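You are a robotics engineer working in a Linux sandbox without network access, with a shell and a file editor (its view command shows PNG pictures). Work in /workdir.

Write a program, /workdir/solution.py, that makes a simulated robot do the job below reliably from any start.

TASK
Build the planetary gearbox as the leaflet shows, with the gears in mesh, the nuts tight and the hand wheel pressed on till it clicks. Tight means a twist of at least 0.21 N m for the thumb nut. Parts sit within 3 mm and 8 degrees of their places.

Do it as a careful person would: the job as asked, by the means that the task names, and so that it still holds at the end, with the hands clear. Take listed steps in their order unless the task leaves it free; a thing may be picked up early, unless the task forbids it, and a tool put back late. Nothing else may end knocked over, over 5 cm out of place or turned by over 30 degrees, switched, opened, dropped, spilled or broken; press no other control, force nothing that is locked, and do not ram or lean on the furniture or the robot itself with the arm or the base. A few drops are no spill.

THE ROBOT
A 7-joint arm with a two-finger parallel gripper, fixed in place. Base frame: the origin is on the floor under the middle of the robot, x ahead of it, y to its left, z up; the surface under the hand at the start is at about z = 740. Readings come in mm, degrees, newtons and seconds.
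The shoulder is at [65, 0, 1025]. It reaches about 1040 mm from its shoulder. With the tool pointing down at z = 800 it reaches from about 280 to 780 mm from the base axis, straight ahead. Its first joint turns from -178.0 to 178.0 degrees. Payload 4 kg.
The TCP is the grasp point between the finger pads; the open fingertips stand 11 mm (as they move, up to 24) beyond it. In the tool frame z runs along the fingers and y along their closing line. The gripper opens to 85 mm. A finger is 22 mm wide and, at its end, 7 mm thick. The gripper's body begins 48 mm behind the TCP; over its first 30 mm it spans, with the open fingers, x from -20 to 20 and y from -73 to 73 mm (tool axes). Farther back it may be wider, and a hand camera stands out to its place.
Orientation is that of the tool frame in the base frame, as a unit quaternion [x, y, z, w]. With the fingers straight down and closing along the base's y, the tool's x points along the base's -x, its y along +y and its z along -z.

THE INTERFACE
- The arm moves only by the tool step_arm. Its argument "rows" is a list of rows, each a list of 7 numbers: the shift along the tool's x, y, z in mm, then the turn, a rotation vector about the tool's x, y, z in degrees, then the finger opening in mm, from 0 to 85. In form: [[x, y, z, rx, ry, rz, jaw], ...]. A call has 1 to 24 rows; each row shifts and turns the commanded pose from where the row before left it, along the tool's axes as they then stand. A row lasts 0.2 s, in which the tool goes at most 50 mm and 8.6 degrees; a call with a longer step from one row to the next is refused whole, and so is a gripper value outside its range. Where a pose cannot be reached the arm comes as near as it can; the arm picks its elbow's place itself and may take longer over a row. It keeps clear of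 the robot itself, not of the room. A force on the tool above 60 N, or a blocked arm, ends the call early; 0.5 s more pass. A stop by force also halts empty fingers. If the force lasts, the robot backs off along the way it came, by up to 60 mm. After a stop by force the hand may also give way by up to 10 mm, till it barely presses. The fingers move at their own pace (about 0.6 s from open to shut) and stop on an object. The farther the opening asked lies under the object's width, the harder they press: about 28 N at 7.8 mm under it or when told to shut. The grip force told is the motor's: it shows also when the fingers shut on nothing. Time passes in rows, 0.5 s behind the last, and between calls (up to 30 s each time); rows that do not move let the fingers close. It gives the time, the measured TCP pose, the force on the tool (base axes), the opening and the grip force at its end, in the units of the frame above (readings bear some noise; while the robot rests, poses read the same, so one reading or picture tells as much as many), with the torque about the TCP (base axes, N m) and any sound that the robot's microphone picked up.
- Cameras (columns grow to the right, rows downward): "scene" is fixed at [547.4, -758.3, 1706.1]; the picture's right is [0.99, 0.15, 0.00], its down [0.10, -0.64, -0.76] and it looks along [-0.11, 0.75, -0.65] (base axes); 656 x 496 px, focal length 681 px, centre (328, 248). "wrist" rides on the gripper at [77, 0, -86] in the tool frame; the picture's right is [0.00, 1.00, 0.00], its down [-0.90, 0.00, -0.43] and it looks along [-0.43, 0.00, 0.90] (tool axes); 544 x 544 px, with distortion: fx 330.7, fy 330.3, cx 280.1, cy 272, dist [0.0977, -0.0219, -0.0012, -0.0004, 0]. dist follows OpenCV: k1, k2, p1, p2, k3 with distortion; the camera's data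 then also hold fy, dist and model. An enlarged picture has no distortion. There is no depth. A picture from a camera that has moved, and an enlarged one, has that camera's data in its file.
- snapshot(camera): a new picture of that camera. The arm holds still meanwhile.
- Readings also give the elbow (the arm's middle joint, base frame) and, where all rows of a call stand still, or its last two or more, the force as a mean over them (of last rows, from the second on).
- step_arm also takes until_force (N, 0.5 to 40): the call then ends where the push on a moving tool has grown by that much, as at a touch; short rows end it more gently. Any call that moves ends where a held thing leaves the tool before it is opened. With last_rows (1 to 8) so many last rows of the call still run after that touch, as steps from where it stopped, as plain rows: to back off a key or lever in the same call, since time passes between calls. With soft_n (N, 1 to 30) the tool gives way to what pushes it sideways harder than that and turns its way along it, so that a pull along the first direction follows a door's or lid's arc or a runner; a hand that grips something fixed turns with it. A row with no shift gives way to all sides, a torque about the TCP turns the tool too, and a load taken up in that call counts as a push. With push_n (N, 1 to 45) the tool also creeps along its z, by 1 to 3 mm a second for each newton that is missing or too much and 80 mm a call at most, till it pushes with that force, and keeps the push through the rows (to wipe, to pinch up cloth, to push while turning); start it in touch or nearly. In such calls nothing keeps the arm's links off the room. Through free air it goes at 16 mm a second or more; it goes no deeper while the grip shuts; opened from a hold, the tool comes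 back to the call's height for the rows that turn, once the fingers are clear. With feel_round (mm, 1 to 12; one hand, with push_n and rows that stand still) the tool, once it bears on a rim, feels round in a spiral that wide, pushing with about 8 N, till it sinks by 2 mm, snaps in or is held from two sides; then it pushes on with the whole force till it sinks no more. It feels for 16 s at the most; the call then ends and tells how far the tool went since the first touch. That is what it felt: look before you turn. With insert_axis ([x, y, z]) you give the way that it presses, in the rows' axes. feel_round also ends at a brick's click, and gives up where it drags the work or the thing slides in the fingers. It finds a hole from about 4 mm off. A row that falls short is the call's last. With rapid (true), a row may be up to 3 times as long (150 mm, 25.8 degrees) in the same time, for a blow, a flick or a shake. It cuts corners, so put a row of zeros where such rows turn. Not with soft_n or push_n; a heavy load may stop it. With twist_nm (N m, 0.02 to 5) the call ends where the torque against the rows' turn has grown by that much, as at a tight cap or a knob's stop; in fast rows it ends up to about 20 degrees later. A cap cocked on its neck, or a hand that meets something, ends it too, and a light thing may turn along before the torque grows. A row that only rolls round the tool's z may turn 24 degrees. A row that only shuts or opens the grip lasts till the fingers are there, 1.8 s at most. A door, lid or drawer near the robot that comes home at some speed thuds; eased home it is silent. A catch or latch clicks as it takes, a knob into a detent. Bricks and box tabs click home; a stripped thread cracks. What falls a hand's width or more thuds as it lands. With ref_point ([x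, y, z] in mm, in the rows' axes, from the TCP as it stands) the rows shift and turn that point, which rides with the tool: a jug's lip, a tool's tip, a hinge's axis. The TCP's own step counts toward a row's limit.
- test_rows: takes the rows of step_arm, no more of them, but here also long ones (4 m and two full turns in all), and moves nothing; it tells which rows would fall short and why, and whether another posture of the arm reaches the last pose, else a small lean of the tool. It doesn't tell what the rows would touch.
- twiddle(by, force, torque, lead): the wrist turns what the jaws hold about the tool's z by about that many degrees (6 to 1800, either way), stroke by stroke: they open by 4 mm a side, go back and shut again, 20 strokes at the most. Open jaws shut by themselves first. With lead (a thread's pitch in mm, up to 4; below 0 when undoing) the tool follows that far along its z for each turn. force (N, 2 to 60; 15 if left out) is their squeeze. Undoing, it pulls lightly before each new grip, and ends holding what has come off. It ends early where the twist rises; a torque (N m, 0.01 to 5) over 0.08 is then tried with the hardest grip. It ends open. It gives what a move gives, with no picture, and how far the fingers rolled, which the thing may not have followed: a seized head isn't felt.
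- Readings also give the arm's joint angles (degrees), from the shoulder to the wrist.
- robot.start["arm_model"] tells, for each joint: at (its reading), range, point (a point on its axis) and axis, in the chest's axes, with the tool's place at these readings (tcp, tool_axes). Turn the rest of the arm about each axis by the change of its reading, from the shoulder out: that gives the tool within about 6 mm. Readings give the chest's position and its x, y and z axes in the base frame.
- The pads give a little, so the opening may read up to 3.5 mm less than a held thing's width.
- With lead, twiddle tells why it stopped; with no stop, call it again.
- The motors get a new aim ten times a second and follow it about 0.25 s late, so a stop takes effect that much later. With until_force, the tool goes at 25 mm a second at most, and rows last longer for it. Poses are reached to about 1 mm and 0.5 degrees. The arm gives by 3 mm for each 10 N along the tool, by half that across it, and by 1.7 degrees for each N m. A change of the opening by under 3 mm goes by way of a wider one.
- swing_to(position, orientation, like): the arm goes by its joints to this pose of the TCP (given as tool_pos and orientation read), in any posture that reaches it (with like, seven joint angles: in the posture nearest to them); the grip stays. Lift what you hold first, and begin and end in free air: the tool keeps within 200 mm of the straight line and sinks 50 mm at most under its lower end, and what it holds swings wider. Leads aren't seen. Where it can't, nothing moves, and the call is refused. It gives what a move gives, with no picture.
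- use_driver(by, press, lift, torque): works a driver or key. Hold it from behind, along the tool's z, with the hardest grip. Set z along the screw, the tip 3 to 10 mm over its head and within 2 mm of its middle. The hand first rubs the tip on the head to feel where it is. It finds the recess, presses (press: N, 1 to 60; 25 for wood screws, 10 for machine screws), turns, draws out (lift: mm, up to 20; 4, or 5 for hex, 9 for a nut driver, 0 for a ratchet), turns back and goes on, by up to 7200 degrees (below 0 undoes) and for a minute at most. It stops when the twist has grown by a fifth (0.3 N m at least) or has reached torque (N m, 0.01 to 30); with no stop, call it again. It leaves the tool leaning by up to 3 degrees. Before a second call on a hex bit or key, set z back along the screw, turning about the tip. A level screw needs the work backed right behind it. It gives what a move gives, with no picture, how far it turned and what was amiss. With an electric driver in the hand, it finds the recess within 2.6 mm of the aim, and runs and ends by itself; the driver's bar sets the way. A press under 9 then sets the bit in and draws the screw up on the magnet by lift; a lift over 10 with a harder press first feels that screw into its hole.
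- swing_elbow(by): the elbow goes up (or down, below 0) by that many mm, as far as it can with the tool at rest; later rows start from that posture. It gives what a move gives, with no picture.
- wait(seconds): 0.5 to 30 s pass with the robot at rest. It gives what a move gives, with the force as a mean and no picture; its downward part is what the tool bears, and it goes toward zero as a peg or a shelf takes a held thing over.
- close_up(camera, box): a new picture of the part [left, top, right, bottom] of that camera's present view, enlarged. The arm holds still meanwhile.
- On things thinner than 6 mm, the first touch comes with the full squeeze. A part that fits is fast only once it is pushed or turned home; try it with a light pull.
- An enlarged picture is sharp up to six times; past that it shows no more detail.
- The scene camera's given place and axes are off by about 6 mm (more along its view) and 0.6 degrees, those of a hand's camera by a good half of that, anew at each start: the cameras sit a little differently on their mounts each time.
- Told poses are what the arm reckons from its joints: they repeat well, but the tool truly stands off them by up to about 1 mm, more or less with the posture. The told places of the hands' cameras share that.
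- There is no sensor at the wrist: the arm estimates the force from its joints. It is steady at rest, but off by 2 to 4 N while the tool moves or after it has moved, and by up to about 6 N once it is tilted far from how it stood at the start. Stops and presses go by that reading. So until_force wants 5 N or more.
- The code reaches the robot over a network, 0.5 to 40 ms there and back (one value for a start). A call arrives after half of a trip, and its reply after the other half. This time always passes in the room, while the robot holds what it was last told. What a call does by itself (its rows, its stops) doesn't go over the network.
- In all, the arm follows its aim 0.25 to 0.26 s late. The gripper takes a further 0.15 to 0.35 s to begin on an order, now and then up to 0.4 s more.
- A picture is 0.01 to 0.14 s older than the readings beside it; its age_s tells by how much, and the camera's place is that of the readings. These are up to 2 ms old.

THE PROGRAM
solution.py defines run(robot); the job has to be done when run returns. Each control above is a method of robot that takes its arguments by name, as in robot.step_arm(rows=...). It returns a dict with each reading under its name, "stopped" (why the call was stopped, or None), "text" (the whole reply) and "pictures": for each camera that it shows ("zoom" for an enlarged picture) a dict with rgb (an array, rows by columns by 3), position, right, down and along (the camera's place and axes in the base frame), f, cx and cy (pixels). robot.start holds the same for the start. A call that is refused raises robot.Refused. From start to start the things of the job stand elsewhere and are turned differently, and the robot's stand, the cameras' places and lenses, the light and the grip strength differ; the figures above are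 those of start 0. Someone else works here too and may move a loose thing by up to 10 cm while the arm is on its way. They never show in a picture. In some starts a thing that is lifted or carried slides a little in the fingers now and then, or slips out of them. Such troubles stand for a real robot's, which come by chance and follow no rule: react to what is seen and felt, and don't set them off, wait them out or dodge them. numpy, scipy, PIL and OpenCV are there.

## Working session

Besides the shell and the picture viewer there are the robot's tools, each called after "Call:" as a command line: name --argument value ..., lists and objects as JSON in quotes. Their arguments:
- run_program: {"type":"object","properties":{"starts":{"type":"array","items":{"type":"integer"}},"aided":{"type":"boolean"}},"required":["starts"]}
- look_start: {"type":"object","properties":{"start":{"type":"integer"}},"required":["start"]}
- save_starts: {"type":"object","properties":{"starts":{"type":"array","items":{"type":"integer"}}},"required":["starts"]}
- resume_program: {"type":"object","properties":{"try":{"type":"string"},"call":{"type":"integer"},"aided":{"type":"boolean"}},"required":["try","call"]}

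Start 0 reads:
clock: 0.0
tool_pos: [88.4, 450.9, 1041.6]
orientation: [-0.002, 1.0, 0.001, 0.001]
wrist_force: [0.0, 0.0, 0.0]
torque: [0.0, 0.0, 0.0]
width: 85.3
finger_force: 0.0
joint angles: [86.3, 20.1, 0.0, 82.6, 0.1, 77.2, 93.8]
elbow: [74.8, 144.0, 1420.1]
chest position: [0.1, 0.0, 1024.8]
chest axes: [[1.0, 0.0004, 0.0], [-0.0004, 1.0, 0.0], [0.0, 0.0, 1.0]]
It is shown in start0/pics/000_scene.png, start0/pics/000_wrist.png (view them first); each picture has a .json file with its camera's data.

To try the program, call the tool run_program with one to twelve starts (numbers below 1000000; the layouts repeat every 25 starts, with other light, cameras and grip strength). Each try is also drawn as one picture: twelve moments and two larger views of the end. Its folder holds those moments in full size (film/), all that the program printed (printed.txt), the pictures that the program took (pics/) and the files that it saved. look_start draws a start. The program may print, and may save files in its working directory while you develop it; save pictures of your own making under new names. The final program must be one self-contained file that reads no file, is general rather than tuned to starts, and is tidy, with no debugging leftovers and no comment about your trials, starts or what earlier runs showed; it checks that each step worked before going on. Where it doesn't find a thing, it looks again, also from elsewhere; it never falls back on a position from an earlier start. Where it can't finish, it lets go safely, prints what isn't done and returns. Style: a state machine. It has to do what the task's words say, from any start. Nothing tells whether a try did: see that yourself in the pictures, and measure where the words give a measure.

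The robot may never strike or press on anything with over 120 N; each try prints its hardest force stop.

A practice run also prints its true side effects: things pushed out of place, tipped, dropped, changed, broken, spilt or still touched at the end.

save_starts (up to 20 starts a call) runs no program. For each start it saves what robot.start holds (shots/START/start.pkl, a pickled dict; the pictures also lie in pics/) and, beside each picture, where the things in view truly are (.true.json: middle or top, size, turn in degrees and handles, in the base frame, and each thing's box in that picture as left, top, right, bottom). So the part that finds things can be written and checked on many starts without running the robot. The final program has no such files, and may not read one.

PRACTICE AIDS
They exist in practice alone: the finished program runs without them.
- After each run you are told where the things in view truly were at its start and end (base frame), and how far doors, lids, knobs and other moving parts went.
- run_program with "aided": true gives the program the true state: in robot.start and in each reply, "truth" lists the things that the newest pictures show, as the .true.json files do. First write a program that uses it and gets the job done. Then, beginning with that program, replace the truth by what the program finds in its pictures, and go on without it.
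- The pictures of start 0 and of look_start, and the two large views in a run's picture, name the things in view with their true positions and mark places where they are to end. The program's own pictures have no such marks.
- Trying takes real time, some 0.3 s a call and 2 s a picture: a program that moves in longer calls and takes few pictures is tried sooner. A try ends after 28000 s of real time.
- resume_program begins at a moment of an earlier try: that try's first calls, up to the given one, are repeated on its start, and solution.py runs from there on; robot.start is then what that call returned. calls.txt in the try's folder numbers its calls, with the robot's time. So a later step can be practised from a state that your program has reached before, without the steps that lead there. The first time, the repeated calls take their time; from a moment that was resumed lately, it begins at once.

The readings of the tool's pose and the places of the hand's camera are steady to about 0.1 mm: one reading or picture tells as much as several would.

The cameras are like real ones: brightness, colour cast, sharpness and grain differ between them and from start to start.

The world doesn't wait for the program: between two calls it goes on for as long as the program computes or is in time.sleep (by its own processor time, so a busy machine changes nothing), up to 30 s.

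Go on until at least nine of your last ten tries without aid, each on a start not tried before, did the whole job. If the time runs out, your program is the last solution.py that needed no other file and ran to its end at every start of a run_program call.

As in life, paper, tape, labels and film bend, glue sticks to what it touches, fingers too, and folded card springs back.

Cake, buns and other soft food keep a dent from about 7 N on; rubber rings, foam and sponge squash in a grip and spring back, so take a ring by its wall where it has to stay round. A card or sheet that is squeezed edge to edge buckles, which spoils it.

```bash
cd /workdir; ls -laR . | head -50; cat start0/pics/*.json; nproc; free -g; python3 -c "import cv2, scipy, numpy; print(cv2.__version__, scipy.__version__, numpy.__version__)"
```

```text
.:
total 16
drwxr-xr-x  4 agent agent 4096 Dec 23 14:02 .
drwxr-xr-x 22 root  root  4096 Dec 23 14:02 ..
drwxr-xr-x  2 agent agent 4096 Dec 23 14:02 pics
drwxr-xr-x  3 agent agent 4096 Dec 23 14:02 start0

./pics:
total 8
drwxr-xr-x 2 agent agent 4096 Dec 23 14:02 .
drwxr-xr-x 4 agent agent 4096 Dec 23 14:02 ..

./start0:
total 12
drwxr-xr-x 3 agent agent 4096 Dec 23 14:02 .
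drwxr-xr-x 4 agent agent 4096 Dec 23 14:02 ..
drwxr-xr-x 2 agent agent 4096 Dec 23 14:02 pics

./start0/pics:
total 892
drwxr-xr-x 2 agent agent   4096 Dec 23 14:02 .
drwxr-xr-x 3 agent agent   4096 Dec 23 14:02 ..
-rw-r--r-- 1 agent agent    196 Jan  1  1970 000_scene.json
-rw-r--r-- 1 agent agent 534877 Jan  1  1970 000_scene.png
-rw-r--r-- 1 agent agent    270 Jan  1  1970 000_wrist.json
-rw-r--r-- 1 agent agent 356702 Jan  1  1970 000_wrist.png
{"position": [547.4, -758.3, 1706.1], "right": [0.9889, 0.1483, 0.0], "down": [0.0959, -0.6394, -0.7629], "along": [-0.1131, 0.7544, -0.6465], "f": 681.4, "cx": 328.0, "cy": 248.0, "age_s": 0.027}{"position": [11.1, 450.7, 1127.4], "right": [-0.0029, 1.0, 0.001], "down": [0.9019, 0.0022, 0.4319], "along": [0.4318, 0.0021, -0.902], "f": 330.7, "cx": 280.1, "cy": 272.0, "fy": 330.3, "dist": [0.0977, -0.0219, -0.0012, -0.0004, 0], "model": "radial", "age_s": 0.023}2
               total        used        free      shared  buff/cache   available
Mem:               3           0           3           0           0           3
Swap:              0           0           0
4.12.0 1.16.1 2.3.5
```

View /workdir/start0/pics/000_scene.png

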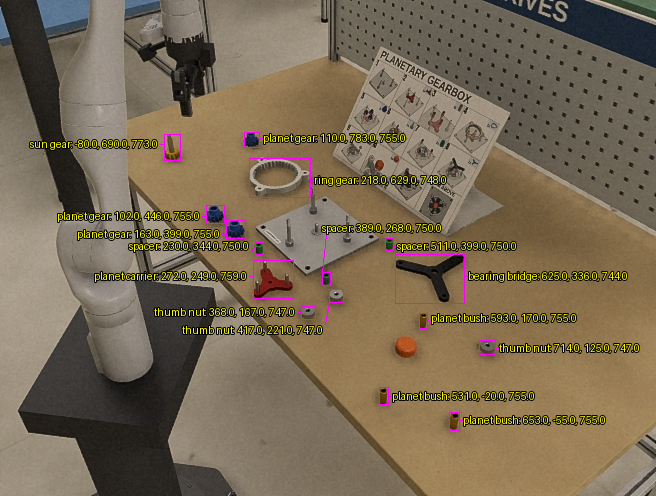

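View /workdir/start0/pics/000_wrist.png

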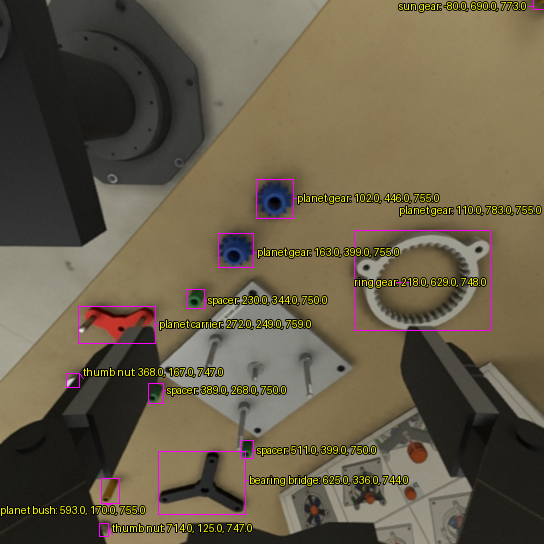

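Call:
save_starts --starts '[0,1,2,3,4,5,6,7,8,9,10,11]'

```text
shots/0: start.pkl, pics/000_scene.true.json, pics/000_wrist.true.json
shots/1: start.pkl, pics/000_scene.true.json, pics/000_wrist.true.json
shots/2: start.pkl, pics/000_scene.true.json, pics/000_wrist.true.json
shots/3: start.pkl, pics/000_scene.true.json, pics/000_wrist.true.json
shots/4: start.pkl, pics/000_scene.true.json, pics/000_wrist.true.json
shots/5: start.pkl, pics/000_scene.true.json, pics/000_wrist.true.json
shots/6: start.pkl, pics/000_scene.true.json, pics/000_wrist.true.json
shots/7: start.pkl, pics/000_scene.true.json, pics/000_wrist.true.json
shots/8: start.pkl, pics/000_scene.true.json, pics/000_wrist.true.json
shots/9: start.pkl, pics/000_scene.true.json, pics/000_wrist.true.json
shots/10: start.pkl, pics/000_scene.true.json, pics/000_wrist.true.json
shots/11: start.pkl, pics/000_scene.true.json, pics/000_wrist.true.json
```

```bash
cd /workdir; cat > solution.py <<'EOF'
import numpy as np
def run(robot):
    s=robot.start
    print({k:v for k,v in s.items() if k not in('pictures',)})
    for box in ([325,40,520,235],[350,50,440,140],[410,70,510,170],[330,100,420,190],[390,130,490,230],[240,170,400,290]):
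        r=robot.close_up(camera='scene',box=box)
        print(r['text'], r['pictures']['zoom']['rgb'].shape)
EOF
```

```text
(no output)
```

Call:
run_program --starts '[0]' --aided true

```text
start 0: the program ran to its end; ended at 0 s after 6 calls; force stops 0; side effects: none; picture: runs/002_start0/film.png
truly, at the start (base frame, mm): planet carrier middle [272.0, 249.0, 759.0], turned 28.0 degrees; ring gear middle [218.0, 629.0, 748.0], turned 100.0 degrees; sun gear middle [-80.0, 690.0, 773.0], turned 26.0 degrees; bearing bridge middle [625.0, 336.0, 744.0], turned 137.0 degrees; planet gear middle [102.0, 446.0, 755.0], turned -49.0 degrees; planet bush middle [531.0, -20.0, 755.0], turned -143.0 degrees; spacer middle [389.0, 268.0, 750.0], turned 162.0 degrees; planet gear middle [163.0, 399.0, 755.0], turned 108.0 degrees; planet bush middle [593.0, 170.0, 755.0], turned 98.0 degrees; spacer middle [230.0, 344.0, 750.0], turned 84.0 degrees; planet gear middle [110.0, 783.0, 755.0], turned -163.0 degrees; planet bush middle [653.0, -55.0, 755.0], turned -126.0 degrees; spacer middle [511.0, 399.0, 750.0], turned 176.0 degrees; thumb nut middle [368.0, 167.0, 747.0], turned -41.0 degrees; thumb nut middle [714.0, 125.0, 747.0], turned 35.0 degrees; thumb nut middle [417.0, 221.0, 747.0], turned -63.0 degrees
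truly, at the end (base frame, mm): planet carrier middle [272.0, 249.0, 759.0], turned 28.0 degrees; ring gear middle [218.0, 629.0, 748.0], turned 100.0 degrees; sun gear middle [-80.0, 690.0, 773.0], turned 26.0 degrees; bearing bridge middle [625.0, 336.0, 744.0], turned 137.0 degrees; planet gear middle [102.0, 446.0, 755.0], turned -49.0 degrees; planet bush middle [531.0, -20.0, 755.0], turned -143.0 degrees; spacer middle [389.0, 268.0, 750.0], turned 162.0 degrees; planet gear middle [163.0, 399.0, 755.0], turned 108.0 degrees; planet bush middle [593.0, 170.0, 755.0], turned 98.0 degrees; spacer middle [230.0, 344.0, 750.0], turned 84.0 degrees; planet gear middle [110.0, 783.0, 755.0], turned -163.0 degrees; planet bush middle [653.0, -55.0, 755.0], turned -126.0 degrees; spacer middle [511.0, 399.0, 750.0], turned 176.0 degrees; thumb nut middle [368.0, 167.0, 747.0], turned -41.0 degrees; thumb nut middle [714.0, 125.0, 747.0], turned 35.0 degrees; thumb nut middle [417.0, 221.0, 747.0], turned -63.0 degrees
oot_top_z': [740.0, 770.0]}, {'name': 'spacer', 'centre': [389.0, 268.0, 750.0], 'size': [18.0, 18.0, 20.0], 'yaw': 162.0, 'tilt': 0, 'foot_top_z': [740.0, 760.0]}, {'name': 'planet gear', 'centre': [163.0, 399.0, 755.0], 'size': [41.0, 41.0, 30.0], 'yaw': 108.0, 'tilt': 0, 'foot_top_z': [740.0, 770.0]}, {'name': 'planet bush', 'centre': [593.0, 170.0, 755.0], 'size': [14.0, 14.0, 30.0], 'yaw': 98.0, 'tilt': 0, 'foot_top_z': [740.0, 770.0]}, {'name': 'spacer', 'centre': [230.0, 344.0, 750.0], 'size': [18.0, 18.0, 20.0], 'yaw': 84.0, 'tilt': 0, 'foot_top_z': [740.0, 760.0]}, {'name': 'planet gear', 'centre': [110.0, 783.0, 755.0], 'size': [41.0, 41.0, 30.0], 'yaw': -163.0, 'tilt': 0, 'foot_top_z': [740.0, 770.0]}, {'name': 'planet bush', 'centre': [653.0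, -55.0, 755.0], 'size': [14.0, 14.0, 30.0], 'yaw': -126.0, 'tilt': 0, 'foot_top_z': [740.0, 770.0]}, {'name': 'spacer', 'centre': [511.0, 399.0, 750.0], 'size': [18.0, 18.0, 20.0], 'yaw': 176.0, 'tilt': 0, 'foot_top_z': [740.0, 760.0]}, {'name': 'thumb nut', 'centre': [368.0, 167.0, 747.0], 'size': [28.0, 28.0, 14.0], 'yaw': -41.0, 'tilt': 0, 'foot_top_z': [740.0, 754.0]}, {'name': 'thumb nut', 'centre': [714.0, 125.0, 747.0], 'size': [28.0, 28.0, 14.0], 'yaw': 35.0, 'tilt': 0, 'foot_top_z': [740.0, 754.0]}, {'name': 'thumb nut', 'centre': [417.0, 221.0, 747.0], 'size': [28.0, 28.0, 14.0], 'yaw': -63.0, 'tilt': 0, 'foot_top_z': [740.0, 754.0]}], 'arm_model': {'at': [86.28, 20.08, -0.02, 82.62, 0.15, 77.16, 93.82], 'range': [[-175.0, 175.0], [-126.0, 126.0], [-175.0, 175.0], [2.0, 145.0], [-175.0, 175.0], [-117.0, 117.0], [-175.0, 175.0]], 'point': [[60.0, 0.0, -128.4], [65.4, -0.4, 0.0], [76.4, 71.3, 197.6], [74.7, 143.8, 395.2], [81.5, 347.1, 349.4], [88.0, 450.3, 326.1], [88.2, 450.7, 158.6]], 'axis': [[0.0, 0.0, 1.0], [-0.9979, 0.0649, 0.0], [-0.0223, -0.3427, -0.9392], [-0.9979, 0.0645, 0.0001], [-0.0629, -0.9735, 0.2199], [-0.998, 0.064, -0.0023], [-0.0025, -0.0023, 1.0]], 'slides': [False, False, False, False, False, False, False], 'tcp': [88.6, 451.0, 16.6], 'tool_axes': [[-1.0, -0.0027, -0.0025], [-0.0027, 1.0, 0.0023], [0.0025, 0.0023, -1.0]]}}
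2.54 times; it has an f, cx and cy of its own (496, 656, 3)
5.51 times; it has an f, cx and cy of its own (496, 656, 3)
4.96 times; it has an f, cx and cy of its own (496, 656, 3)
5.51 times; it has an f, cx and cy of its own (496, 656, 3)
4.96 times; it has an f, cx and cy of its own (496, 656, 3)
4.10 times; it has an f, cx and cy of its own (496, 656, 3)
```

```bash
cd /workdir; ls -R runs | head -50; cat runs/002_start0/printed.txt | head -c 3000; echo; cat shots/0/pics/000_scene.true.json; cat runs/002_start0/calls.txt
```

```text
runs:
002_start0

runs/002_start0:
calls.txt
film
film.png
pics
printed.txt
solution.py

runs/002_start0/film:
00_0s.png
01_0s.png
02_0s.png
03_0s.png
04_0s.png
05_0s.png
06_0s.png
07_0s.png
08_0s.png
09_0s.png
10_0s.png
11_0s.png

runs/002_start0/pics:
000_scene.json
000_scene.png
000_wrist.json
000_wrist.png
001_zoom.json
001_zoom.png
002_zoom.json
002_zoom.png
003_zoom.json
003_zoom.png
004_zoom.json
004_zoom.png
005_zoom.json
005_zoom.png
006_zoom.json
006_zoom.png
{'stopped': None, 'text': 'clock: 0.0\ntool_pos: [88.4, 450.9, 1041.6]\norientation: [-0.002, 1.0, 0.001, 0.001]\nwrist_force: [0.0, 0.0, 0.0]\ntorque: [0.0, 0.0, 0.0]\nwidth: 85.3\nfinger_force: 0.0\njoint angles: [86.3, 20.1, 0.0, 82.6, 0.1, 77.2, 93.8]\nelbow: [74.8, 144.0, 1420.1]\nchest position: [0.1, 0.0, 1024.8]\nchest axes: [[1.0, 0.0004, 0.0], [-0.0004, 1.0, 0.0], [0.0, 0.0, 1.0]]', 'clock': 0.0, 'tool_pos': [88.4, 450.9, 1041.6], 'orientation': [-0.002, 1.0, 0.001, 0.001], 'wrist_force': [0.0, 0.0, 0.0], 'torque': [0.0, 0.0, 0.0], 'width': 85.3, 'finger_force': 0.0, 'joint angles': [86.3, 20.1, 0.0, 82.6, 0.1, 77.2, 93.8], 'elbow': [74.8, 144.0, 1420.1], 'chest position': [0.1, 0.0, 1024.8], 'chest axes': [[1.0, 0.0004, 0.0], [-0.0004, 1.0, 0.0], [0.0, 0.0, 1.0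]], 'truth': [{'name': 'planet carrier', 'centre': [272.0, 249.0, 759.0], 'size': [84.0, 76.0, 38.0], 'yaw': 28.0, 'tilt': 0, 'foot_top_z': [740.0, 778.0]}, {'name': 'ring gear', 'centre': [218.0, 629.0, 748.0], 'size': [150.0, 151.0, 16.0], 'yaw': 100.0, 'tilt': 0, 'foot_top_z': [740.0, 756.0]}, {'name': 'sun gear', 'centre': [-80.0, 690.0, 773.0], 'size': [41.0, 41.0, 67.0], 'yaw': 26.0, 'tilt': 0, 'foot_top_z': [740.0, 807.0]}, {'name': 'bearing bridge', 'centre': [625.0, 336.0, 744.0], 'size': [150.0, 133.0, 9.0], 'yaw': 137.0, 'tilt': 0, 'foot_top_z': [740.0, 749.0]}, {'name': 'planet gear', 'centre': [102.0, 446.0, 755.0], 'size': [41.0, 41.0, 30.0], 'yaw': -49.0, 'tilt': 0, 'foot_top_z': [740.0, 770.0]}, {'name': 'planet bush', 'centre': [531.0, -20.0, 755.0], 'size': [14.0, 14.0, 30.0], 'yaw': -143.0, 'tilt': 0, 'foot_top_z': [740.0, 770.0]}, {'name': 'spacer', 'centre': [389.0, 268.0, 750.0], 'size': [18.0, 18.0, 20.0], 'yaw': 162.0, 'tilt': 0, 'foot_top_z': [740.0, 760.0]}, {'name': 'planet gear', 'centre': [163.0, 399.0, 755.0], 'size': [41.0, 41.0, 30.0], 'yaw': 108.0, 'tilt': 0, 'foot_top_z': [740.0, 770.0]}, {'name': 'planet bush', 'centre': [593.0, 170.0, 755.0], 'size': [14.0, 14.0, 30.0], 'yaw': 98.0, 'tilt': 0, 'foot_top_z': [740.0, 770.0]}, {'name': 'spacer', 'centre': [230.0, 344.0, 750.0], 'size': [18.0, 18.0, 20.0], 'yaw': 84.0, 'tilt': 0, 'foot_top_z': [740.0, 760.0]}, {'name': 'planet gear', 'centre': [110.0, 783.0, 755.0], 'size': [41.0, 41.0, 30.0], 'yaw': -163.0, 'tilt': 0, 'foot_top_z': [740.0, 770.0]}, {'name': 'planet bush', 'centre': [653.0, -55.0, 755.0], 'size': [14.0, 14.0, 30.0], 'yaw': -126.0, 'tilt': 0, 'foot_top_z': [740.0, 770.0]}, {'name': 'spacer', 'centre': [511.0, 399.0, 750.0], 'size': [18.0, 18.0, 20.0], 'yaw': 176.0, 'tilt':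 0, 'foot_top_z': [740.0, 760.0]}, {'name': 'thumb nut', 'centre': [368.0, 167.0, 747.0], 'size': [28.0, 28.0, 14.0], 'yaw': -41.0, 'tilt': 0, 'foot_top_z': [740.0, 754.0]}, {'name': 'thumb nut', 'centre': [714.0, 125.0, 747.0], 'size': [28.0, 28.0, 14.0], 'yaw': 35.0, 'tilt': 0, 'foot_top_z': [740.0, 754.0]}, {'name': 'thumb nut', 'centre': [417.0, 221.0, 747.0], 'size': [28.0, 28.0, 14.0], 'yaw': -63.0, 'tilt': 0
{"time_s": 0.0, "things": [{"name": "planet carrier", "centre": [272.0, 249.0, 759.0], "size": [84.0, 76.0, 38.0], "yaw": 28.0, "tilt": 0, "foot_top_z": [740.0, 778.0], "box": [253, 260, 293, 298]}, {"name": "ring gear", "centre": [218.0, 629.0, 748.0], "size": [150.0, 151.0, 16.0], "yaw": 100.0, "tilt": 0, "foot_top_z": [740.0, 756.0], "box": [249, 158, 310, 197]}, {"name": "sun gear", "centre": [-80.0, 690.0, 773.0], "size": [41.0, 41.0, 67.0], "yaw": 26.0, "tilt": 0, "foot_top_z": [740.0, 807.0], "box": [164, 134, 180, 160]}, {"name": "bearing bridge", "centre": [625.0, 336.0, 744.0], "size": [150.0, 133.0, 9.0], "yaw": 137.0, "tilt": 0, "foot_top_z": [740.0, 749.0], "box": [395, 254, 464, 303]}, {"name": "planet gear", "centre": [102.0, 446.0, 755.0], "size": [41.0, 41.0, 30.0], "yaw": -49.0, "tilt": 0, "foot_top_z": [740.0, 770.0], "box": [206, 205, 224, 223]}, {"name": "planet bush", "centre": [531.0, -20.0, 755.0], "size": [14.0, 14.0, 30.0], "yaw": -143.0, "tilt": 0, "foot_top_z": [740.0, 770.0], "box": [379, 387, 388, 404]}, {"name": "spacer", "centre": [389.0, 268.0, 750.0], "size": [18.0, 18.0, 20.0], "yaw": 162.0, "tilt": 0, "foot_top_z": [740.0, 760.0], "box": [322, 272, 330, 285]}, {"name": "planet gear", "centre": [163.0, 399.0, 755.0], "size": [41.0, 41.0, 30.0], "yaw": 108.0, "tilt": 0, "foot_top_z": [740.0, 770.0], "box": [226, 220, 245, 238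]}, {"name": "planet bush", "centre": [593.0, 170.0, 755.0], "size": [14.0, 14.0, 30.0], "yaw": 98.0, "tilt": 0, "foot_top_z": [740.0, 770.0], "box": [419, 313, 427, 328]}, {"name": "spacer", "centre": [230.0, 344.0, 750.0], "size": [18.0, 18.0, 20.0], "yaw": 84.0, "tilt": 0, "foot_top_z": [740.0, 760.0], "box": [255, 242, 263, 254]}, {"name": "planet gear", "centre": [110.0, 783.0, 755.0], "size": [41.0, 41.0, 30.0], "yaw": -163.0, "tilt": 0, "foot_top_z": [740.0, 770.0], "box": [244, 132, 259, 147]}, {"name": "planet bush", "centre": [653.0, -55.0, 755.0], "size": [14.0, 14.0, 30.0], "yaw": -126.0, "tilt": 0, "foot_top_z": [740.0, 770.0], "box": [449, 412, 459, 430]}, {"name": "spacer", "centre": [511.0, 399.0, 750.0], "size": [18.0, 18.0, 20.0], "yaw": 176.0, "tilt": 0, "foot_top_z": [740.0, 760.0], "box": [385, 238, 393, 250]}, {"name": "thumb nut", "centre": [368.0, 167.0, 747.0], "size": [28.0, 28.0, 14.0], "yaw": -41.0, "tilt": 0, "foot_top_z": [740.0, 754.0], "box": [301, 306, 315, 319]}, {"name": "thumb nut", "centre": [714.0, 125.0, 747.0], "size": [28.0, 28.0, 14.0], "yaw": 35.0, "tilt": 0, "foot_top_z": [740.0, 754.0], "box": [479, 340, 495, 354]}, {"name": "thumb nut", "centre": [417.0, 221.0, 747.0], "size": [28.0, 28.0, 14.0], "yaw": -63.0, "tilt": 0, "foot_top_z": [740.0, 754.0], "box": [329, 289, 343, 302]}]}1 0.1 s close_up
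2 0.1 s close_up
3 0.1 s close_up
4 0.2 s close_up
5 0.2 s close_up
6 0.3 s close_up
```

View /workdir/runs/002_start0/film.png

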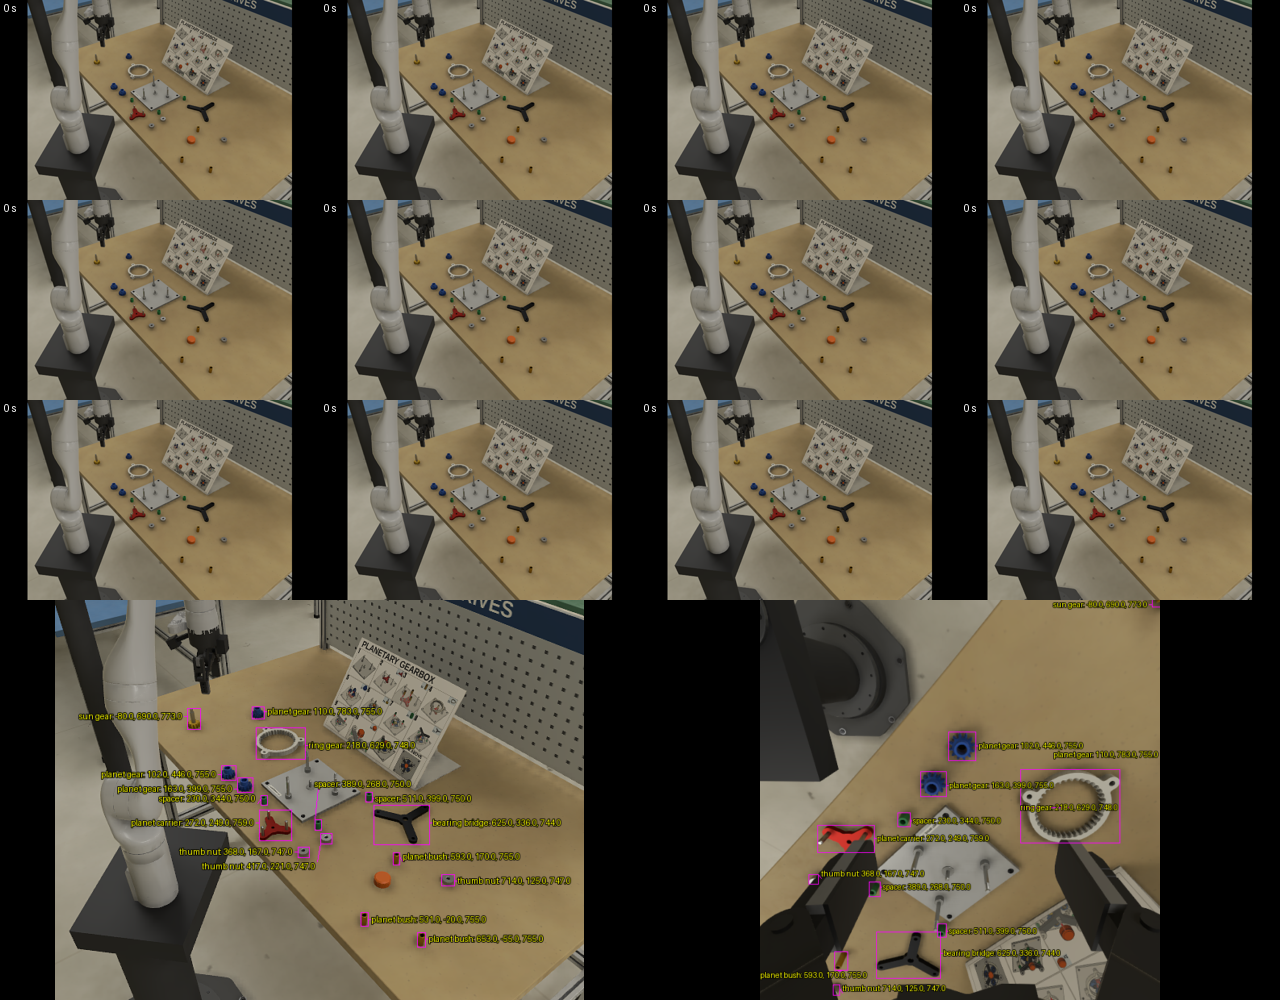

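View /workdir/runs/002_start0/pics/001_zoom.png

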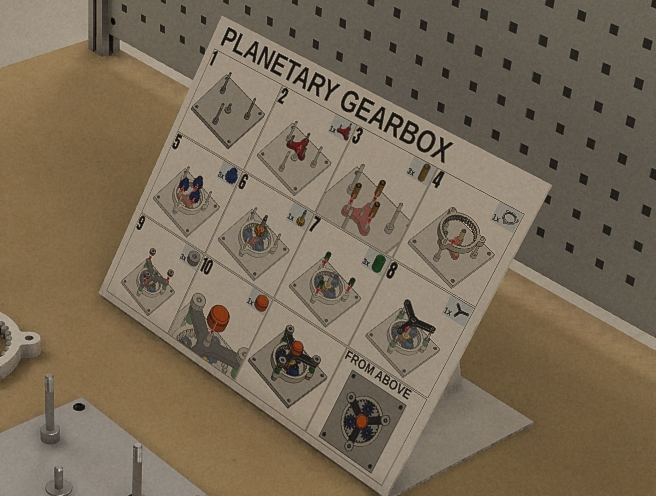

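```bash
cd /workdir; mkdir -p tmp; cat > mont.py <<'EOF'
import sys, cv2, numpy as np
def mont(files,out,cols=2,scale=1.0):
    ims=[cv2.imread(f) if isinstance(f,str) else f for f in files]
    h=max(i.shape[0] for i in ims); w=max(i.shape[1] for i in ims)
    rows=(len(ims)+cols-1)//cols
    M=np.zeros((rows*h,cols*w,3),np.uint8)
    for k,i in enumerate(ims):
        M[k//cols*h:k//cols*h+i.shape[0],k%cols*w:k%cols*w+i.shape[1]]=i
    if scale!=1: M=cv2.resize(M,None,fx=scale,fy=scale,interpolation=cv2.INTER_AREA if scale<1 else cv2.INTER_CUBIC)
    cv2.imwrite(out,M)
if __name__=='__main__':
    mont(sys.argv[4:],sys.argv[1],int(sys.argv[2]),float(sys.argv[3]))
EOF
python3 mont.py tmp/a.png 2 1 runs/002_start0/pics/00[2-5]_zoom.png; python3 mont.py tmp/b.png 3 0.8 shots/{1,2,3,4,5,6,7,8,9}/pics/000_scene.png
```

```text
(no output)
```

View /workdir/tmp/a.png

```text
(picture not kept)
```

View /workdir/tmp/b.png

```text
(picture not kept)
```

```bash
cd /workdir; cat > t.py <<'EOF'
import pickle, json, numpy as np
for s in range(12):
    d=pickle.load(open(f'shots/{s}/start.pkl','rb'))
    if s==0: print(d.keys(), {k:(v if k!='rgb' else v.shape) for k,v in d['pictures']['wrist'].items()})
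    T=json.load(open(f'shots/{s}/pics/000_scene.true.json'))['things']
    P=np.array([t['centre'] for t in T])
    r=np.hypot(P[:,0]-60,P[:,1]); a=np.degrees(np.arctan2(P[:,1],P[:,0]-60))
    w=d['pictures']['wrist']; sc=d['pictures']['scene']
    print(s,len(T),d['tool_pos'],d['orientation'],d['joint angles'],d['chest position'],'r',r.min().round(),r.max().round(),'a',a.min().round(),a.max().round(),'z',set(t['foot_top_z'][0] for t in T))
    print('    ',w['f'],w['cx'],w['cy'],w.get('dist'),w['rgb'].shape,np.round(np.array(w['position'])-d['tool_pos'],1),w['along'],'|',sc['position'],sc['f'],sc['rgb'].shape,sc.get('dist'))
    print('    ',sorted(set((t['name'],tuple(t['size'])) for t in T)) if s<3 else '')
EOF
python3 t.py
```

```text
dict_keys(['stopped', 'text', 'clock', 'tool_pos', 'orientation', 'wrist_force', 'torque', 'width', 'finger_force', 'joint angles', 'elbow', 'chest position', 'chest axes', 'pictures', 'arm_model']) {'position': array([  11.1,  450.7, 1127.4]), 'right': array([-0.0029,  1.    ,  0.001 ]), 'down': array([0.9019, 0.0022, 0.4319]), 'along': array([ 0.4318,  0.0021, -0.902 ]), 'f': 330.7, 'cx': 280.1, 'cy': 272.0, 'fy': 330.3, 'dist': array([ 0.0977, -0.0219, -0.0012, -0.0004,  0.    ]), 'model': 'radial', 'age_s': 0.023, 'rgb': (544, 544, 3)}
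0 16 [88.4, 450.9, 1041.6] [-0.002, 1.0, 0.001, 0.001] [86.3, 20.1, 0.0, 82.6, 0.1, 77.2, 93.8] [0.1, 0.0, 1024.8] r 327.0 785.0 a -5.0 101.0 z {740.0}
     330.7 280.1 272.0 [ 0.0977 -0.0219 -0.0012 -0.0004  0.    ] (544, 544, 3) [-77.3  -0.2  85.8] [ 0.4318  0.0021 -0.902 ] | [ 547.4 -758.3 1706.1] 681.4 (496, 656, 3) None
     [('bearing bridge', (150.0, 133.0, 9.0)), ('planet bush', (14.0, 14.0, 30.0)), ('planet carrier', (84.0, 76.0, 38.0)), ('planet gear', (41.0, 41.0, 30.0)), ('ring gear', (150.0, 151.0, 16.0)), ('spacer', (18.0, 18.0, 20.0)), ('sun gear', (41.0, 41.0, 67.0)), ('thumb nut', (28.0, 28.0, 14.0))]
1 16 [456.3, -60.6, 1039.0] [0.0, 1.0, 0.0, 0.0] [118.4, -45.6, 81.0, 93.9, 45.0, 93.6, 142.5] [-0.0, 0.1, 1024.7] r 318.0 770.0 a -10.0 93.0 z {740.0}
     330.7 280.1 272.0 [ 0.0977 -0.0219 -0.0012 -0.0004  0.    ] (544, 544, 3) [-77.1  -0.4  85.9] [ 4.307e-01  1.000e-04 -9.025e-01] | [ 824.9 -437.9 1484.6] 547.4 (496, 656, 3) None
     [('bearing bridge', (150.0, 133.0, 9.0)), ('planet bush', (14.0, 14.0, 30.0)), ('planet carrier', (84.0, 76.0, 38.0)), ('planet gear', (41.0, 41.0, 30.0)), ('ring gear', (150.0, 151.0, 16.0)), ('spacer', (18.0, 18.0, 20.0)), ('sun gear', (41.0, 41.0, 67.0)), ('thumb nut', (28.0, 28.0, 14.0))]
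2 16 [390.4, 189.8, 1020.2] [0.0, 1.0, 0.0, 0.0] [-0.4, 15.4, -38.3, 97.2, 10.0, 70.9, 139.8] [-0.0, 0.1, 1024.8] r 342.0 865.0 a 2.0 104.0 z {740.0}
     330.7 280.1 272.0 [ 0.0977 -0.0219 -0.0012 -0.0004  0.    ] (544, 544, 3) [-76.8  -0.2  86.1] [ 0.4295 -0.0012 -0.903 ] | [-576.1  632.3 1906.7] 681.4 (496, 656, 3) None
     [('bearing bridge', (150.0, 133.0, 9.0)), ('planet bush', (14.0, 14.0, 30.0)), ('planet carrier', (84.0, 76.0, 38.0)), ('planet gear', (41.0, 41.0, 30.0)), ('ring gear', (150.0, 151.0, 16.0)), ('spacer', (18.0, 18.0, 20.0)), ('sun gear', (41.0, 41.0, 67.0)), ('thumb nut', (28.0, 28.0, 14.0))]
3 16 [156.5, 432.5, 1020.1] [-0.001, 1.0, 0.0, 0.0] [75.2, 19.8, -2.8, 87.1, 1.0, 73.1, 101.9] [-0.0, -0.1, 1024.8] r 396.0 906.0 a 3.0 94.0 z {740.0}
     330.7 280.1 272.0 [ 0.0977 -0.0219 -0.0012 -0.0004  0.    ] (544, 544, 3) [-76.9   0.2  85.9] [ 4.314e-01  8.000e-04 -9.022e-01] | [ 380.5 -434.5 1545.8] 580.0 (496, 656, 3) None
     
4 16 [473.7, 141.2, 1025.6] [0.0, 1.0, 0.0, 0.0] [-14.5, 26.6, -50.9, 86.3, 21.0, 77.1, 141.8] [-0.0, -0.1, 1024.8] r 308.0 810.0 a 3.0 88.0 z {740.0}
     330.7 280.1 272.0 [ 0.0977 -0.0219 -0.0012 -0.0004  0.    ] (544, 544, 3) [-77.2   0.3  85.7] [ 0.431  -0.0011 -0.9024] | [ 665.3 -945.  1731.6] 681.4 (496, 656, 3) None
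     
5 16 [44.7, 373.8, 1067.9] [0.0, 1.0, 0.0, 0.0] [92.2, 9.0, 0.0, 92.5, 0.0, 78.4, 87.9] [-0.0, -0.0, 1024.7] r 407.0 871.0 a 6.0 96.0 z {740.0}
     330.7 280.1 272.0 [ 0.0977 -0.0219 -0.0012 -0.0004  0.    ] (544, 544, 3) [-75.7   0.   84.3] [ 0.4285  0.0018 -0.9035] | [ 355.6 -246.1 1686.1] 600.9 (496, 656, 3) None
     
6 16 [309.5, 339.7, 1071.4] [0.0, 1.0, 0.0, -0.001] [53.5, 15.4, -0.1, 83.7, 0.0, 81.0, 126.4] [-0.3, -0.1, 1024.8] r 353.0 760.0 a 11.0 99.0 z {740.0}
     330.7 280.1 272.0 [ 0.0977 -0.0219 -0.0012 -0.0004  0.    ] (544, 544, 3) [-77.3   0.   86.3] [ 4.290e-01  6.000e-04 -9.033e-01] | [ 535.4 -215.4 1661.4] 521.4 (496, 656, 3) None
     
7 16 [357.6, 289.5, 1077.2] [0.0, 1.0, 0.0, 0.001] [42.7, 14.3, -1.8, 84.1, 0.5, 81.5, 135.5] [-0.1, 0.0, 1024.9] r 315.0 833.0 a -3.0 90.0 z {740.0}
     330.7 280.1 272.0 [ 0.0977 -0.0219 -0.0012 -0.0004  0.    ] (544, 544, 3) [-76.4  -0.1  86. ] [ 0.4322  0.0012 -0.9018] | [ 782.  -479.3 1477.7] 566.2 (496, 656, 3) None
     
8 16 [449.7, 109.1, 1120.4] [-0.001, 1.0, 0.001, 0.0] [-22.2, 19.7, -55.2, 77.4, 16.0, 90.9, 149.0] [0.1, -0.0, 1024.8] r 389.0 817.0 a 2.0 96.0 z {740.0}
     330.7 280.1 272.0 [ 0.0977 -0.0219 -0.0012 -0.0004  0.    ] (544, 544, 3) [-76.6  -0.6  86.3] [ 0.4295  0.0016 -0.903 ] | [   9.5  115.8 1924.7] 645.7 (496, 656, 3) None
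     
9 16 [459.9, -12.3, 1078.6] [0.0, 1.0, 0.0, 0.001] [125.2, -42.2, 80.2, 88.1, 42.0, 97.9, 138.7] [0.1, -0.0, 1024.9] r 390.0 795.0 a 8.0 91.0 z {740.0}
     330.7 280.1 272.0 [ 0.0977 -0.0219 -0.0012 -0.0004  0.    ] (544, 544, 3) [-76.5   0.1  86. ] [ 0.4322  0.0012 -0.9018] | [-515.7  844.3 1790.9] 681.2 (496, 656, 3) None
     
10 16 [448.3, -101.8, 1058.3] [-0.002, 1.0, -0.001, 0.0] [4.5, 13.2, 24.7, 90.0, -5.5, 78.0, -159.0] [-0.0, -0.1, 1024.8] r 392.0 889.0 a 4.0 78.0 z {740.0}
     330.7 280.1 272.0 [ 0.0977 -0.0219 -0.0012 -0.0004  0.    ] (544, 544, 3) [-76.7  -0.8  86.2] [ 0.4303  0.     -0.9026] | [ 868.4 -239.5 1562.5] 531.7 (496, 656, 3) None
     
11 16 [437.1, -72.8, 1069.9] [0.0, 1.0, 0.0, 0.0] [22.9, 11.6, 42.3, 91.7, -7.9, 79.8, -159.7] [0.1, -0.0, 1024.8] r 357.0 818.0 a 1.0 90.0 z {740.0}
     330.7 280.1 272.0 [ 0.0977 -0.0219 -0.0012 -0.0004  0.    ] (544, 544, 3) [-77.5   0.1  85.9] [ 0.43    0.0018 -0.9029] | [-360.1  397.3 1496.7] 556.3 (496, 656, 3) None
     
```

```bash
cd /workdir; cat > t.py <<'EOF'
import pickle, json, numpy as np
for s in range(12):
    d=pickle.load(open(f'shots/{s}/start.pkl','rb'))
    T=json.load(open(f'shots/{s}/pics/000_scene.true.json'))['things']
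    m=d['arm_model']; b=np.array(m['point'][0])
    P=np.array([t['centre'] for t in T])
    r=np.hypot(P[:,0]-b[0],P[:,1]-b[1]); a=np.degrees(np.arctan2(P[:,1]-b[1],P[:,0]-b[0]))
    print(s,m['point'][0],m['point'][1],m['axis'][0],m['range'][0],d['chest axes'][0],'r',r.min().round(),r.max().round(),'a',a.min().round(),a.max().round())
    print('   ',[(T[i]['name'],int(r[i])) for i in np.argsort(-r)[:5]])
EOF
python3 t.py
```

```text
0 [60.0, 0.0, -128.4] [65.4, -0.4, 0.0] [0.0, 0.0, 1.0] [-175.0, 175.0] [1.0, 0.0004, 0.0] r 327.0 785.0 a -5.0 101.0
    [('planet gear', 784), ('sun gear', 704), ('thumb nut', 665), ('bearing bridge', 657), ('ring gear', 648)]
1 [60.0, 0.0, -128.4] [64.7, 2.6, 0.0] [0.0, 0.0, 1.0] [-175.0, 175.0] [1.0, 0.0, 0.0] r 318.0 770.0 a -10.0 93.0
    [('planet gear', 769), ('thumb nut', 765), ('planet bush', 720), ('ring gear', 665), ('bearing bridge', 656)]
2 [60.0, 0.0, -128.4] [60.0, -5.4, 0.0] [0.0, 0.0, 1.0] [-175.0, 175.0] [1.0, 0.0004, 0.0] r 342.0 865.0 a 2.0 104.0
    [('sun gear', 864), ('planet gear', 718), ('planet carrier', 702), ('spacer', 680), ('planet gear', 672)]
3 [60.0, 0.0, -128.4] [65.2, -1.4, 0.0] [0.0, 0.0, 1.0] [-175.0, 175.0] [1.0, 0.0004, 0.0] r 396.0 906.0 a 3.0 94.0
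    [('planet gear', 905), ('thumb nut', 723), ('bearing bridge', 711), ('sun gear', 706), ('planet gear', 684)]
4 [60.0, 0.0, -128.4] [58.7, -5.2, 0.0] [0.0, 0.0, 1.0] [-175.0, 175.0] [1.0, 0.0004, 0.0] r 308.0 810.0 a 3.0 88.0
    [('bearing bridge', 809), ('sun gear', 733), ('thumb nut', 682), ('planet gear', 661), ('ring gear', 599)]
5 [60.0, 0.0, -128.4] [65.4, 0.2, 0.0] [0.0, 0.0, 1.0] [-175.0, 175.0] [1.0, 0.0, 0.0] r 407.0 871.0 a 6.0 96.0
    [('planet gear', 871), ('planet gear', 748), ('planet bush', 697), ('thumb nut', 694), ('bearing bridge', 687)]
6 [60.0, 0.0, -128.4] [64.3, -3.2, 0.0] [0.0, 0.0, 1.0] [-175.0, 175.0] [1.0, 0.0, 0.0] r 353.0 760.0 a 11.0 99.0
    [('sun gear', 760), ('planet bush', 700), ('ring gear', 689), ('spacer', 688), ('planet gear', 628)]
7 [60.0, 0.0, -128.4] [63.6, -4.0, 0.0] [0.0, 0.0, 1.0] [-175.0, 175.0] [1.0, 0.0004, 0.0] r 315.0 833.0 a -3.0 90.0
    [('planet gear', 833), ('thumb nut', 697), ('thumb nut', 677), ('planet gear', 672), ('bearing bridge', 647)]
8 [60.0, 0.0, -128.4] [58.0, -5.0, 0.0] [0.0, 0.0, 1.0] [-175.0, 175.0] [1.0, 0.0004, 0.0] r 389.0 817.0 a 2.0 96.0
    [('bearing bridge', 817), ('planet gear', 723), ('thumb nut', 709), ('planet bush', 689), ('spacer', 686)]
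9 [60.0, 0.0, -128.4] [64.4, 3.1, 0.0] [0.0, 0.0, 1.0] [-175.0, 175.0] [1.0, 0.0004, 0.0] r 390.0 795.0 a 8.0 91.0
    [('sun gear', 794), ('thumb nut', 769), ('planet gear', 703), ('planet bush', 698), ('thumb nut', 662)]
10 [60.0, 0.0, -128.4] [60.4, -5.4, 0.0] [0.0, 0.0, 1.0] [-175.0, 175.0] [1.0, 0.0004, 0.0] r 392.0 889.0 a 4.0 78.0
    [('planet bush', 888), ('planet gear', 864), ('spacer', 744), ('ring gear', 714), ('thumb nut', 707)]
11 [60.0, 0.0, -128.4] [62.1, -5.0, 0.0] [0.0, 0.0, 1.0] [-175.0, 175.0] [1.0, 0.0, 0.0] r 357.0 818.0 a 1.0 90.0
    [('thumb nut', 817), ('thumb nut', 717), ('sun gear', 707), ('planet bush', 683), ('ring gear', 639)]
```

```bash
cd /workdir; mkdir -p dev; cat > dev/base0.py <<'EOF'
import math, time, pickle
import numpy as np, cv2
from scipy.spatial.transform import Rotation as Rot

def Rz(d): return Rot.from_euler('z',d,degrees=True).as_matrix()
def Ry(d): return Rot.from_euler('y',d,degrees=True).as_matrix()
def down(yaw,lean=0): return Rz(yaw)@Ry(-lean)@np.diag([1.,-1,-1])
def azim(p): return math.degrees(math.atan2(p[1],p[0]-60))
class Arm:
    def __init__(s,robot):
        s.r=robot; s.take(robot.start); s.jaw=85
    def take(s,r):
        s.last=r; s.p=np.array(r['tool_pos'],float); s.R=Rot.from_quat(r['orientation']).as_matrix(); return r
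    def rows(s,p,R,jaw,step=45,turn=8):
        d=np.asarray(p,float)-s.p; rv=Rot.from_matrix(s.R.T@R).as_rotvec()
        n=max(1,math.ceil(np.linalg.norm(d)/step),math.ceil(np.degrees(np.linalg.norm(rv))/turn))
        out=[];C=s.R
        for i in range(n):
            out.append([*map(float,C.T@d/n),*map(float,np.degrees(rv)/n),float(jaw)]); C=C@Rot.from_rotvec(rv/n).as_matrix()
        return out
    def go(s,p,R=None,jaw=None,step=45,**k):
        R=s.R if R is None else R
        if jaw is not None: s.jaw=jaw
        rows=s.rows(p,R,s.jaw,step)
        for i in range(0,len(rows),24):
            r=s.take(s.r.step_arm(rows=rows[i:i+24],**k))
            if r['stopped']: print('stopped',r['stopped']); break
        return r
    def swing(s,p,R,like=None):
        k={} if like is None else dict(like=like)
        return s.take(s.r.swing_to(position=[float(v) for v in p],orientation=Rot.from_matrix(R).as_quat().tolist(),**k))
def proj(pic,P):
    d=np.asarray(P,float)-pic['position']; z=d@pic['along']; x=d@pic['right']/z; y=d@pic['down']/z
    if pic.get('dist') is not None:
        k1,k2,p1,p2,k3=pic['dist']; r2=x*x+y*y; g=1+k1*r2+k2*r2*r2
        x,y=x*g+2*p1*x*y+p2*(r2+2*x*x),y*g+p1*(r2+2*y*y)+2*p2*x*y
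    return np.array([pic['f']*x+pic['cx'],pic.get('fy',pic['f'])*y+pic['cy']]),z
EOF
cat > dev/e1.py <<'EOF'
def run(robot):
    A=Arm(robot)
    T={}
    for t in robot.start['truth']: T.setdefault(t['name'],t)
    T['hand wheel']=dict(centre=[562,100,752],size=[40,40,25])
    T['plate']=dict(centre=[345,425,770],size=[170,170,90])
    first=True
    for n in ['plate','planet carrier','ring gear','sun gear','planet gear','spacer','thumb nut','bearing bridge','hand wheel','planet bush']:
        c=np.array(T[n]['centre']); sz=max(T[n]['size']); az=azim(c)
        for view in (0,1):
            if view==0:
                R=down(az,25.5); dist=max(190,sz*1.3)
            else:
                R=down(az+165,-30); dist=300
            al=R@np.array([-0.43,0,0.903]); cam=c-al*dist; p=cam-R@np.array([77,0,-86.])
            t=time.time()
            try:
                if first: r=A.swing(p,R,[az,20,0,80,0,77,0]); print(r['text'],r.keys()); first=False
                else:
                    A.go(A.p+[0,0,max(0,930-A.p[2])])
                    r=A.swing(p+[0,0,max(0,930-p[2])],R,[az,20,0,80,0,77,165*view]); r=A.go(p,R)
            except robot.Refused as e:
                print(n,view,'refused',e); continue
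            print(n,view,np.round(A.p-p,2),r['joint angles'],list(r['pictures']))
            if n=='plate': print(r['text'])
            r=robot.snapshot(camera='wrist'); pic=r['pictures']['wrist']
            if n=='plate': print(r['text'],r.keys())
            uv,z=proj(pic,c); h=max(45,0.65*sz*330/z)
            r=robot.close_up(camera='wrist',box=[int(uv[0]-h),int(uv[1]-h),int(uv[0]+h),int(uv[1]+h)])
            if n=='plate': print(r['text'],{k:v for k,v in r['pictures']['zoom'].items() if k!='rgb'})
EOF
cat dev/base0.py dev/e1.py > solution.py
```

```text
(no output)
```

Call:
run_program --starts '[0]' --aided true

```text
start 0: the program ran to its end; ended at 149 s after 83 calls; force stops 0; side effects: none; picture: runs/003_start0/film.png
truly, at the start (base frame, mm): planet carrier middle [272.0, 249.0, 759.0], turned 28.0 degrees; ring gear middle [218.0, 629.0, 748.0], turned 100.0 degrees; sun gear middle [-80.0, 690.0, 773.0], turned 26.0 degrees; bearing bridge middle [625.0, 336.0, 744.0], turned 137.0 degrees; planet gear middle [102.0, 446.0, 755.0], turned -49.0 degrees; planet bush middle [531.0, -20.0, 755.0], turned -143.0 degrees; spacer middle [389.0, 268.0, 750.0], turned 162.0 degrees; planet gear middle [163.0, 399.0, 755.0], turned 108.0 degrees; planet bush middle [593.0, 170.0, 755.0], turned 98.0 degrees; spacer middle [230.0, 344.0, 750.0], turned 84.0 degrees; planet gear middle [110.0, 783.0, 755.0], turned -163.0 degrees; planet bush middle [653.0, -55.0, 755.0], turned -126.0 degrees; spacer middle [511.0, 399.0, 750.0], turned 176.0 degrees; thumb nut middle [368.0, 167.0, 747.0], turned -41.0 degrees; thumb nut middle [714.0, 125.0, 747.0], turned 35.0 degrees; thumb nut middle [417.0, 221.0, 747.0], turned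 -63.0 degrees
truly, at the end (base frame, mm): planet carrier middle [272.0, 249.0, 759.0], turned 28.0 degrees; ring gear middle [218.0, 629.0, 748.0], turned 100.0 degrees; sun gear middle [-80.0, 690.0, 773.0], turned 26.0 degrees; bearing bridge middle [625.0, 336.0, 744.0], turned 137.0 degrees; planet gear middle [102.0, 446.0, 755.0], turned -49.0 degrees; planet bush middle [531.0, -20.0, 755.0], turned -143.0 degrees; spacer middle [389.0, 268.0, 750.0], turned 162.0 degrees; planet gear middle [163.0, 399.0, 755.0], turned 108.0 degrees; planet bush middle [593.0, 170.0, 755.0], turned 98.0 degrees; planet gear middle [110.0, 783.0, 755.0], turned -163.0 degrees; planet bush middle [653.0, -55.0, 755.0], turned -126.0 degrees; spacer middle [511.0, 399.0, 750.0], turned 176.0 degrees; thumb nut middle [368.0, 167.0, 747.0], turned -41.0 degrees; thumb nut middle [714.0, 125.0, 747.0], turned 35.0 degrees; thumb nut middle [417.0, 221.0, 747.0], turned -63.0 degrees; hand wheel middle [564.0, 104.0, 749.0], turned -24.0 degrees
ruth', 'pictures'])
1.68 times; it has an f, cx and cy of its own {'position': array([344.6, 425.2, 990.8]), 'right': array([ 0.8311, -0.5561, -0.0029]), 'down': array([-0.5561, -0.8311,  0.    ]), 'along': array([-0.0024,  0.0016, -1.    ]), 'f': 555.0, 'cx': 270.3, 'cy': 272.2, 'age_s': 0.043}
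plate 1 [ 0.42 -0.22 -0.03] [86.5, 10.2, 14.2, 137.9, 64.2, 14.4, 87.8] []
clock: 17.3
tool_pos: [241.9, 334.3, 904.1]
orientation: [-0.342, 0.904, 0.088, 0.242]
wrist_force: [-1.5, 1.9, -1.2]
torque: [-0.26, -0.39, -0.2]
width: 85.3
finger_force: 0.0
joint angles: [86.5, 10.2, 14.2, 137.9, 64.2, 14.4, 87.8]
elbow: [70.0, 75.8, 1439.0]
joints allow a turn about the tool's z of: [0.0, -90.0]
chest position: [0.1, 0.0, 1024.8]
chest axes: [[1.0, 0.0, 0.0], [0.0, 1.0, 0.0], [0.0, 0.0, 1.0]]
taken dict_keys(['stopped', 'text', 'taken', 'truth', 'pictures'])
2.27 times; it has an f, cx and cy of its own {'position': array([159.1, 262.2, 940.6]), 'right': array([-0.661 ,  0.7504, -0.0059]), 'down': array([0.4239, 0.38  , 0.8221]), 'along': array([ 0.6191,  0.541 , -0.5693]), 'f': 751.9, 'cx': 272.0, 'cy': 271.6, 'age_s': 0.049}
planet carrier 0 [-0.17 -0.48 78.84] [-15.1, -6.6, -56.5, 145.3, -34.4, 15.3, 38.3] []
planet carrier 1 refused it found no way there; nothing moved
ring gear 0 [-0.76 -0.38 -0.16] [60.5, 43.2, -24.6, 97.1, 47.3, 22.5, -40.3] []
ring gear 1 [ 0.46  0.03 -0.03] [84.1, 26.4, -4.3, 116.7, 57.7, 17.5, 100.8] []
sun gear 0 refused it found no way there; nothing moved
sun gear 1 refused it found no way there; nothing moved
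planet gear 0 [ 0.16 -0.15  0.34] [87.9, 24.2, 5.0, 135.6, 28.4, -5.9, -28.0] []
planet gear 1 refused it found no way there; nothing moved
spacer 0 [-0.13  0.49  0.34] [59.6, 25.0, 27.0, 140.6, 52.2, -15.2, -51.8] []
spacer 1 [3.000e-02 9.800e-01 4.447e+01] [14.8, -4.9, -46.9, 145.0, 46.2, 20.1, 100.4] []
thumb nut 0 [ 3.600e-01 -6.000e-02  6.824e+01] [-9.8, 6.0, -40.3, 144.9, 40.8, 6.6, -40.7] []
thumb nut 1 refused it found no way there; nothing moved
bearing bridge 0 [ 0.32 -0.34 -0.46] [47.0, 43.4, 26.1, 96.7, -48.2, 23.5, 40.9] []
bearing bridge 1 [ 0.13 -0.61 -0.53] [39.1, 27.7, -3.8, 115.7, 58.8, 17.0, 100.0] []
hand wheel 0 [0.07 0.17 0.04] [6.3, 29.6, -6.4, 123.9, 67.0, 3.3, -66.4] []
hand wheel 1 [-0.01 -0.65 -0.23] [64.0, 15.7, 42.7, 140.2, 61.7, 3.5, 90.7] []
planet bush 0 [ 0.17 -0.68 -0.26] [-15.5, 27.2, -16.6, 130.5, 105.5, 7.9, -103.8] []
planet bush 1 [-0.63  0.21  0.27] [17.5, 9.1, -1.9, 144.9, 86.6, 17.7, 61.0] []
```

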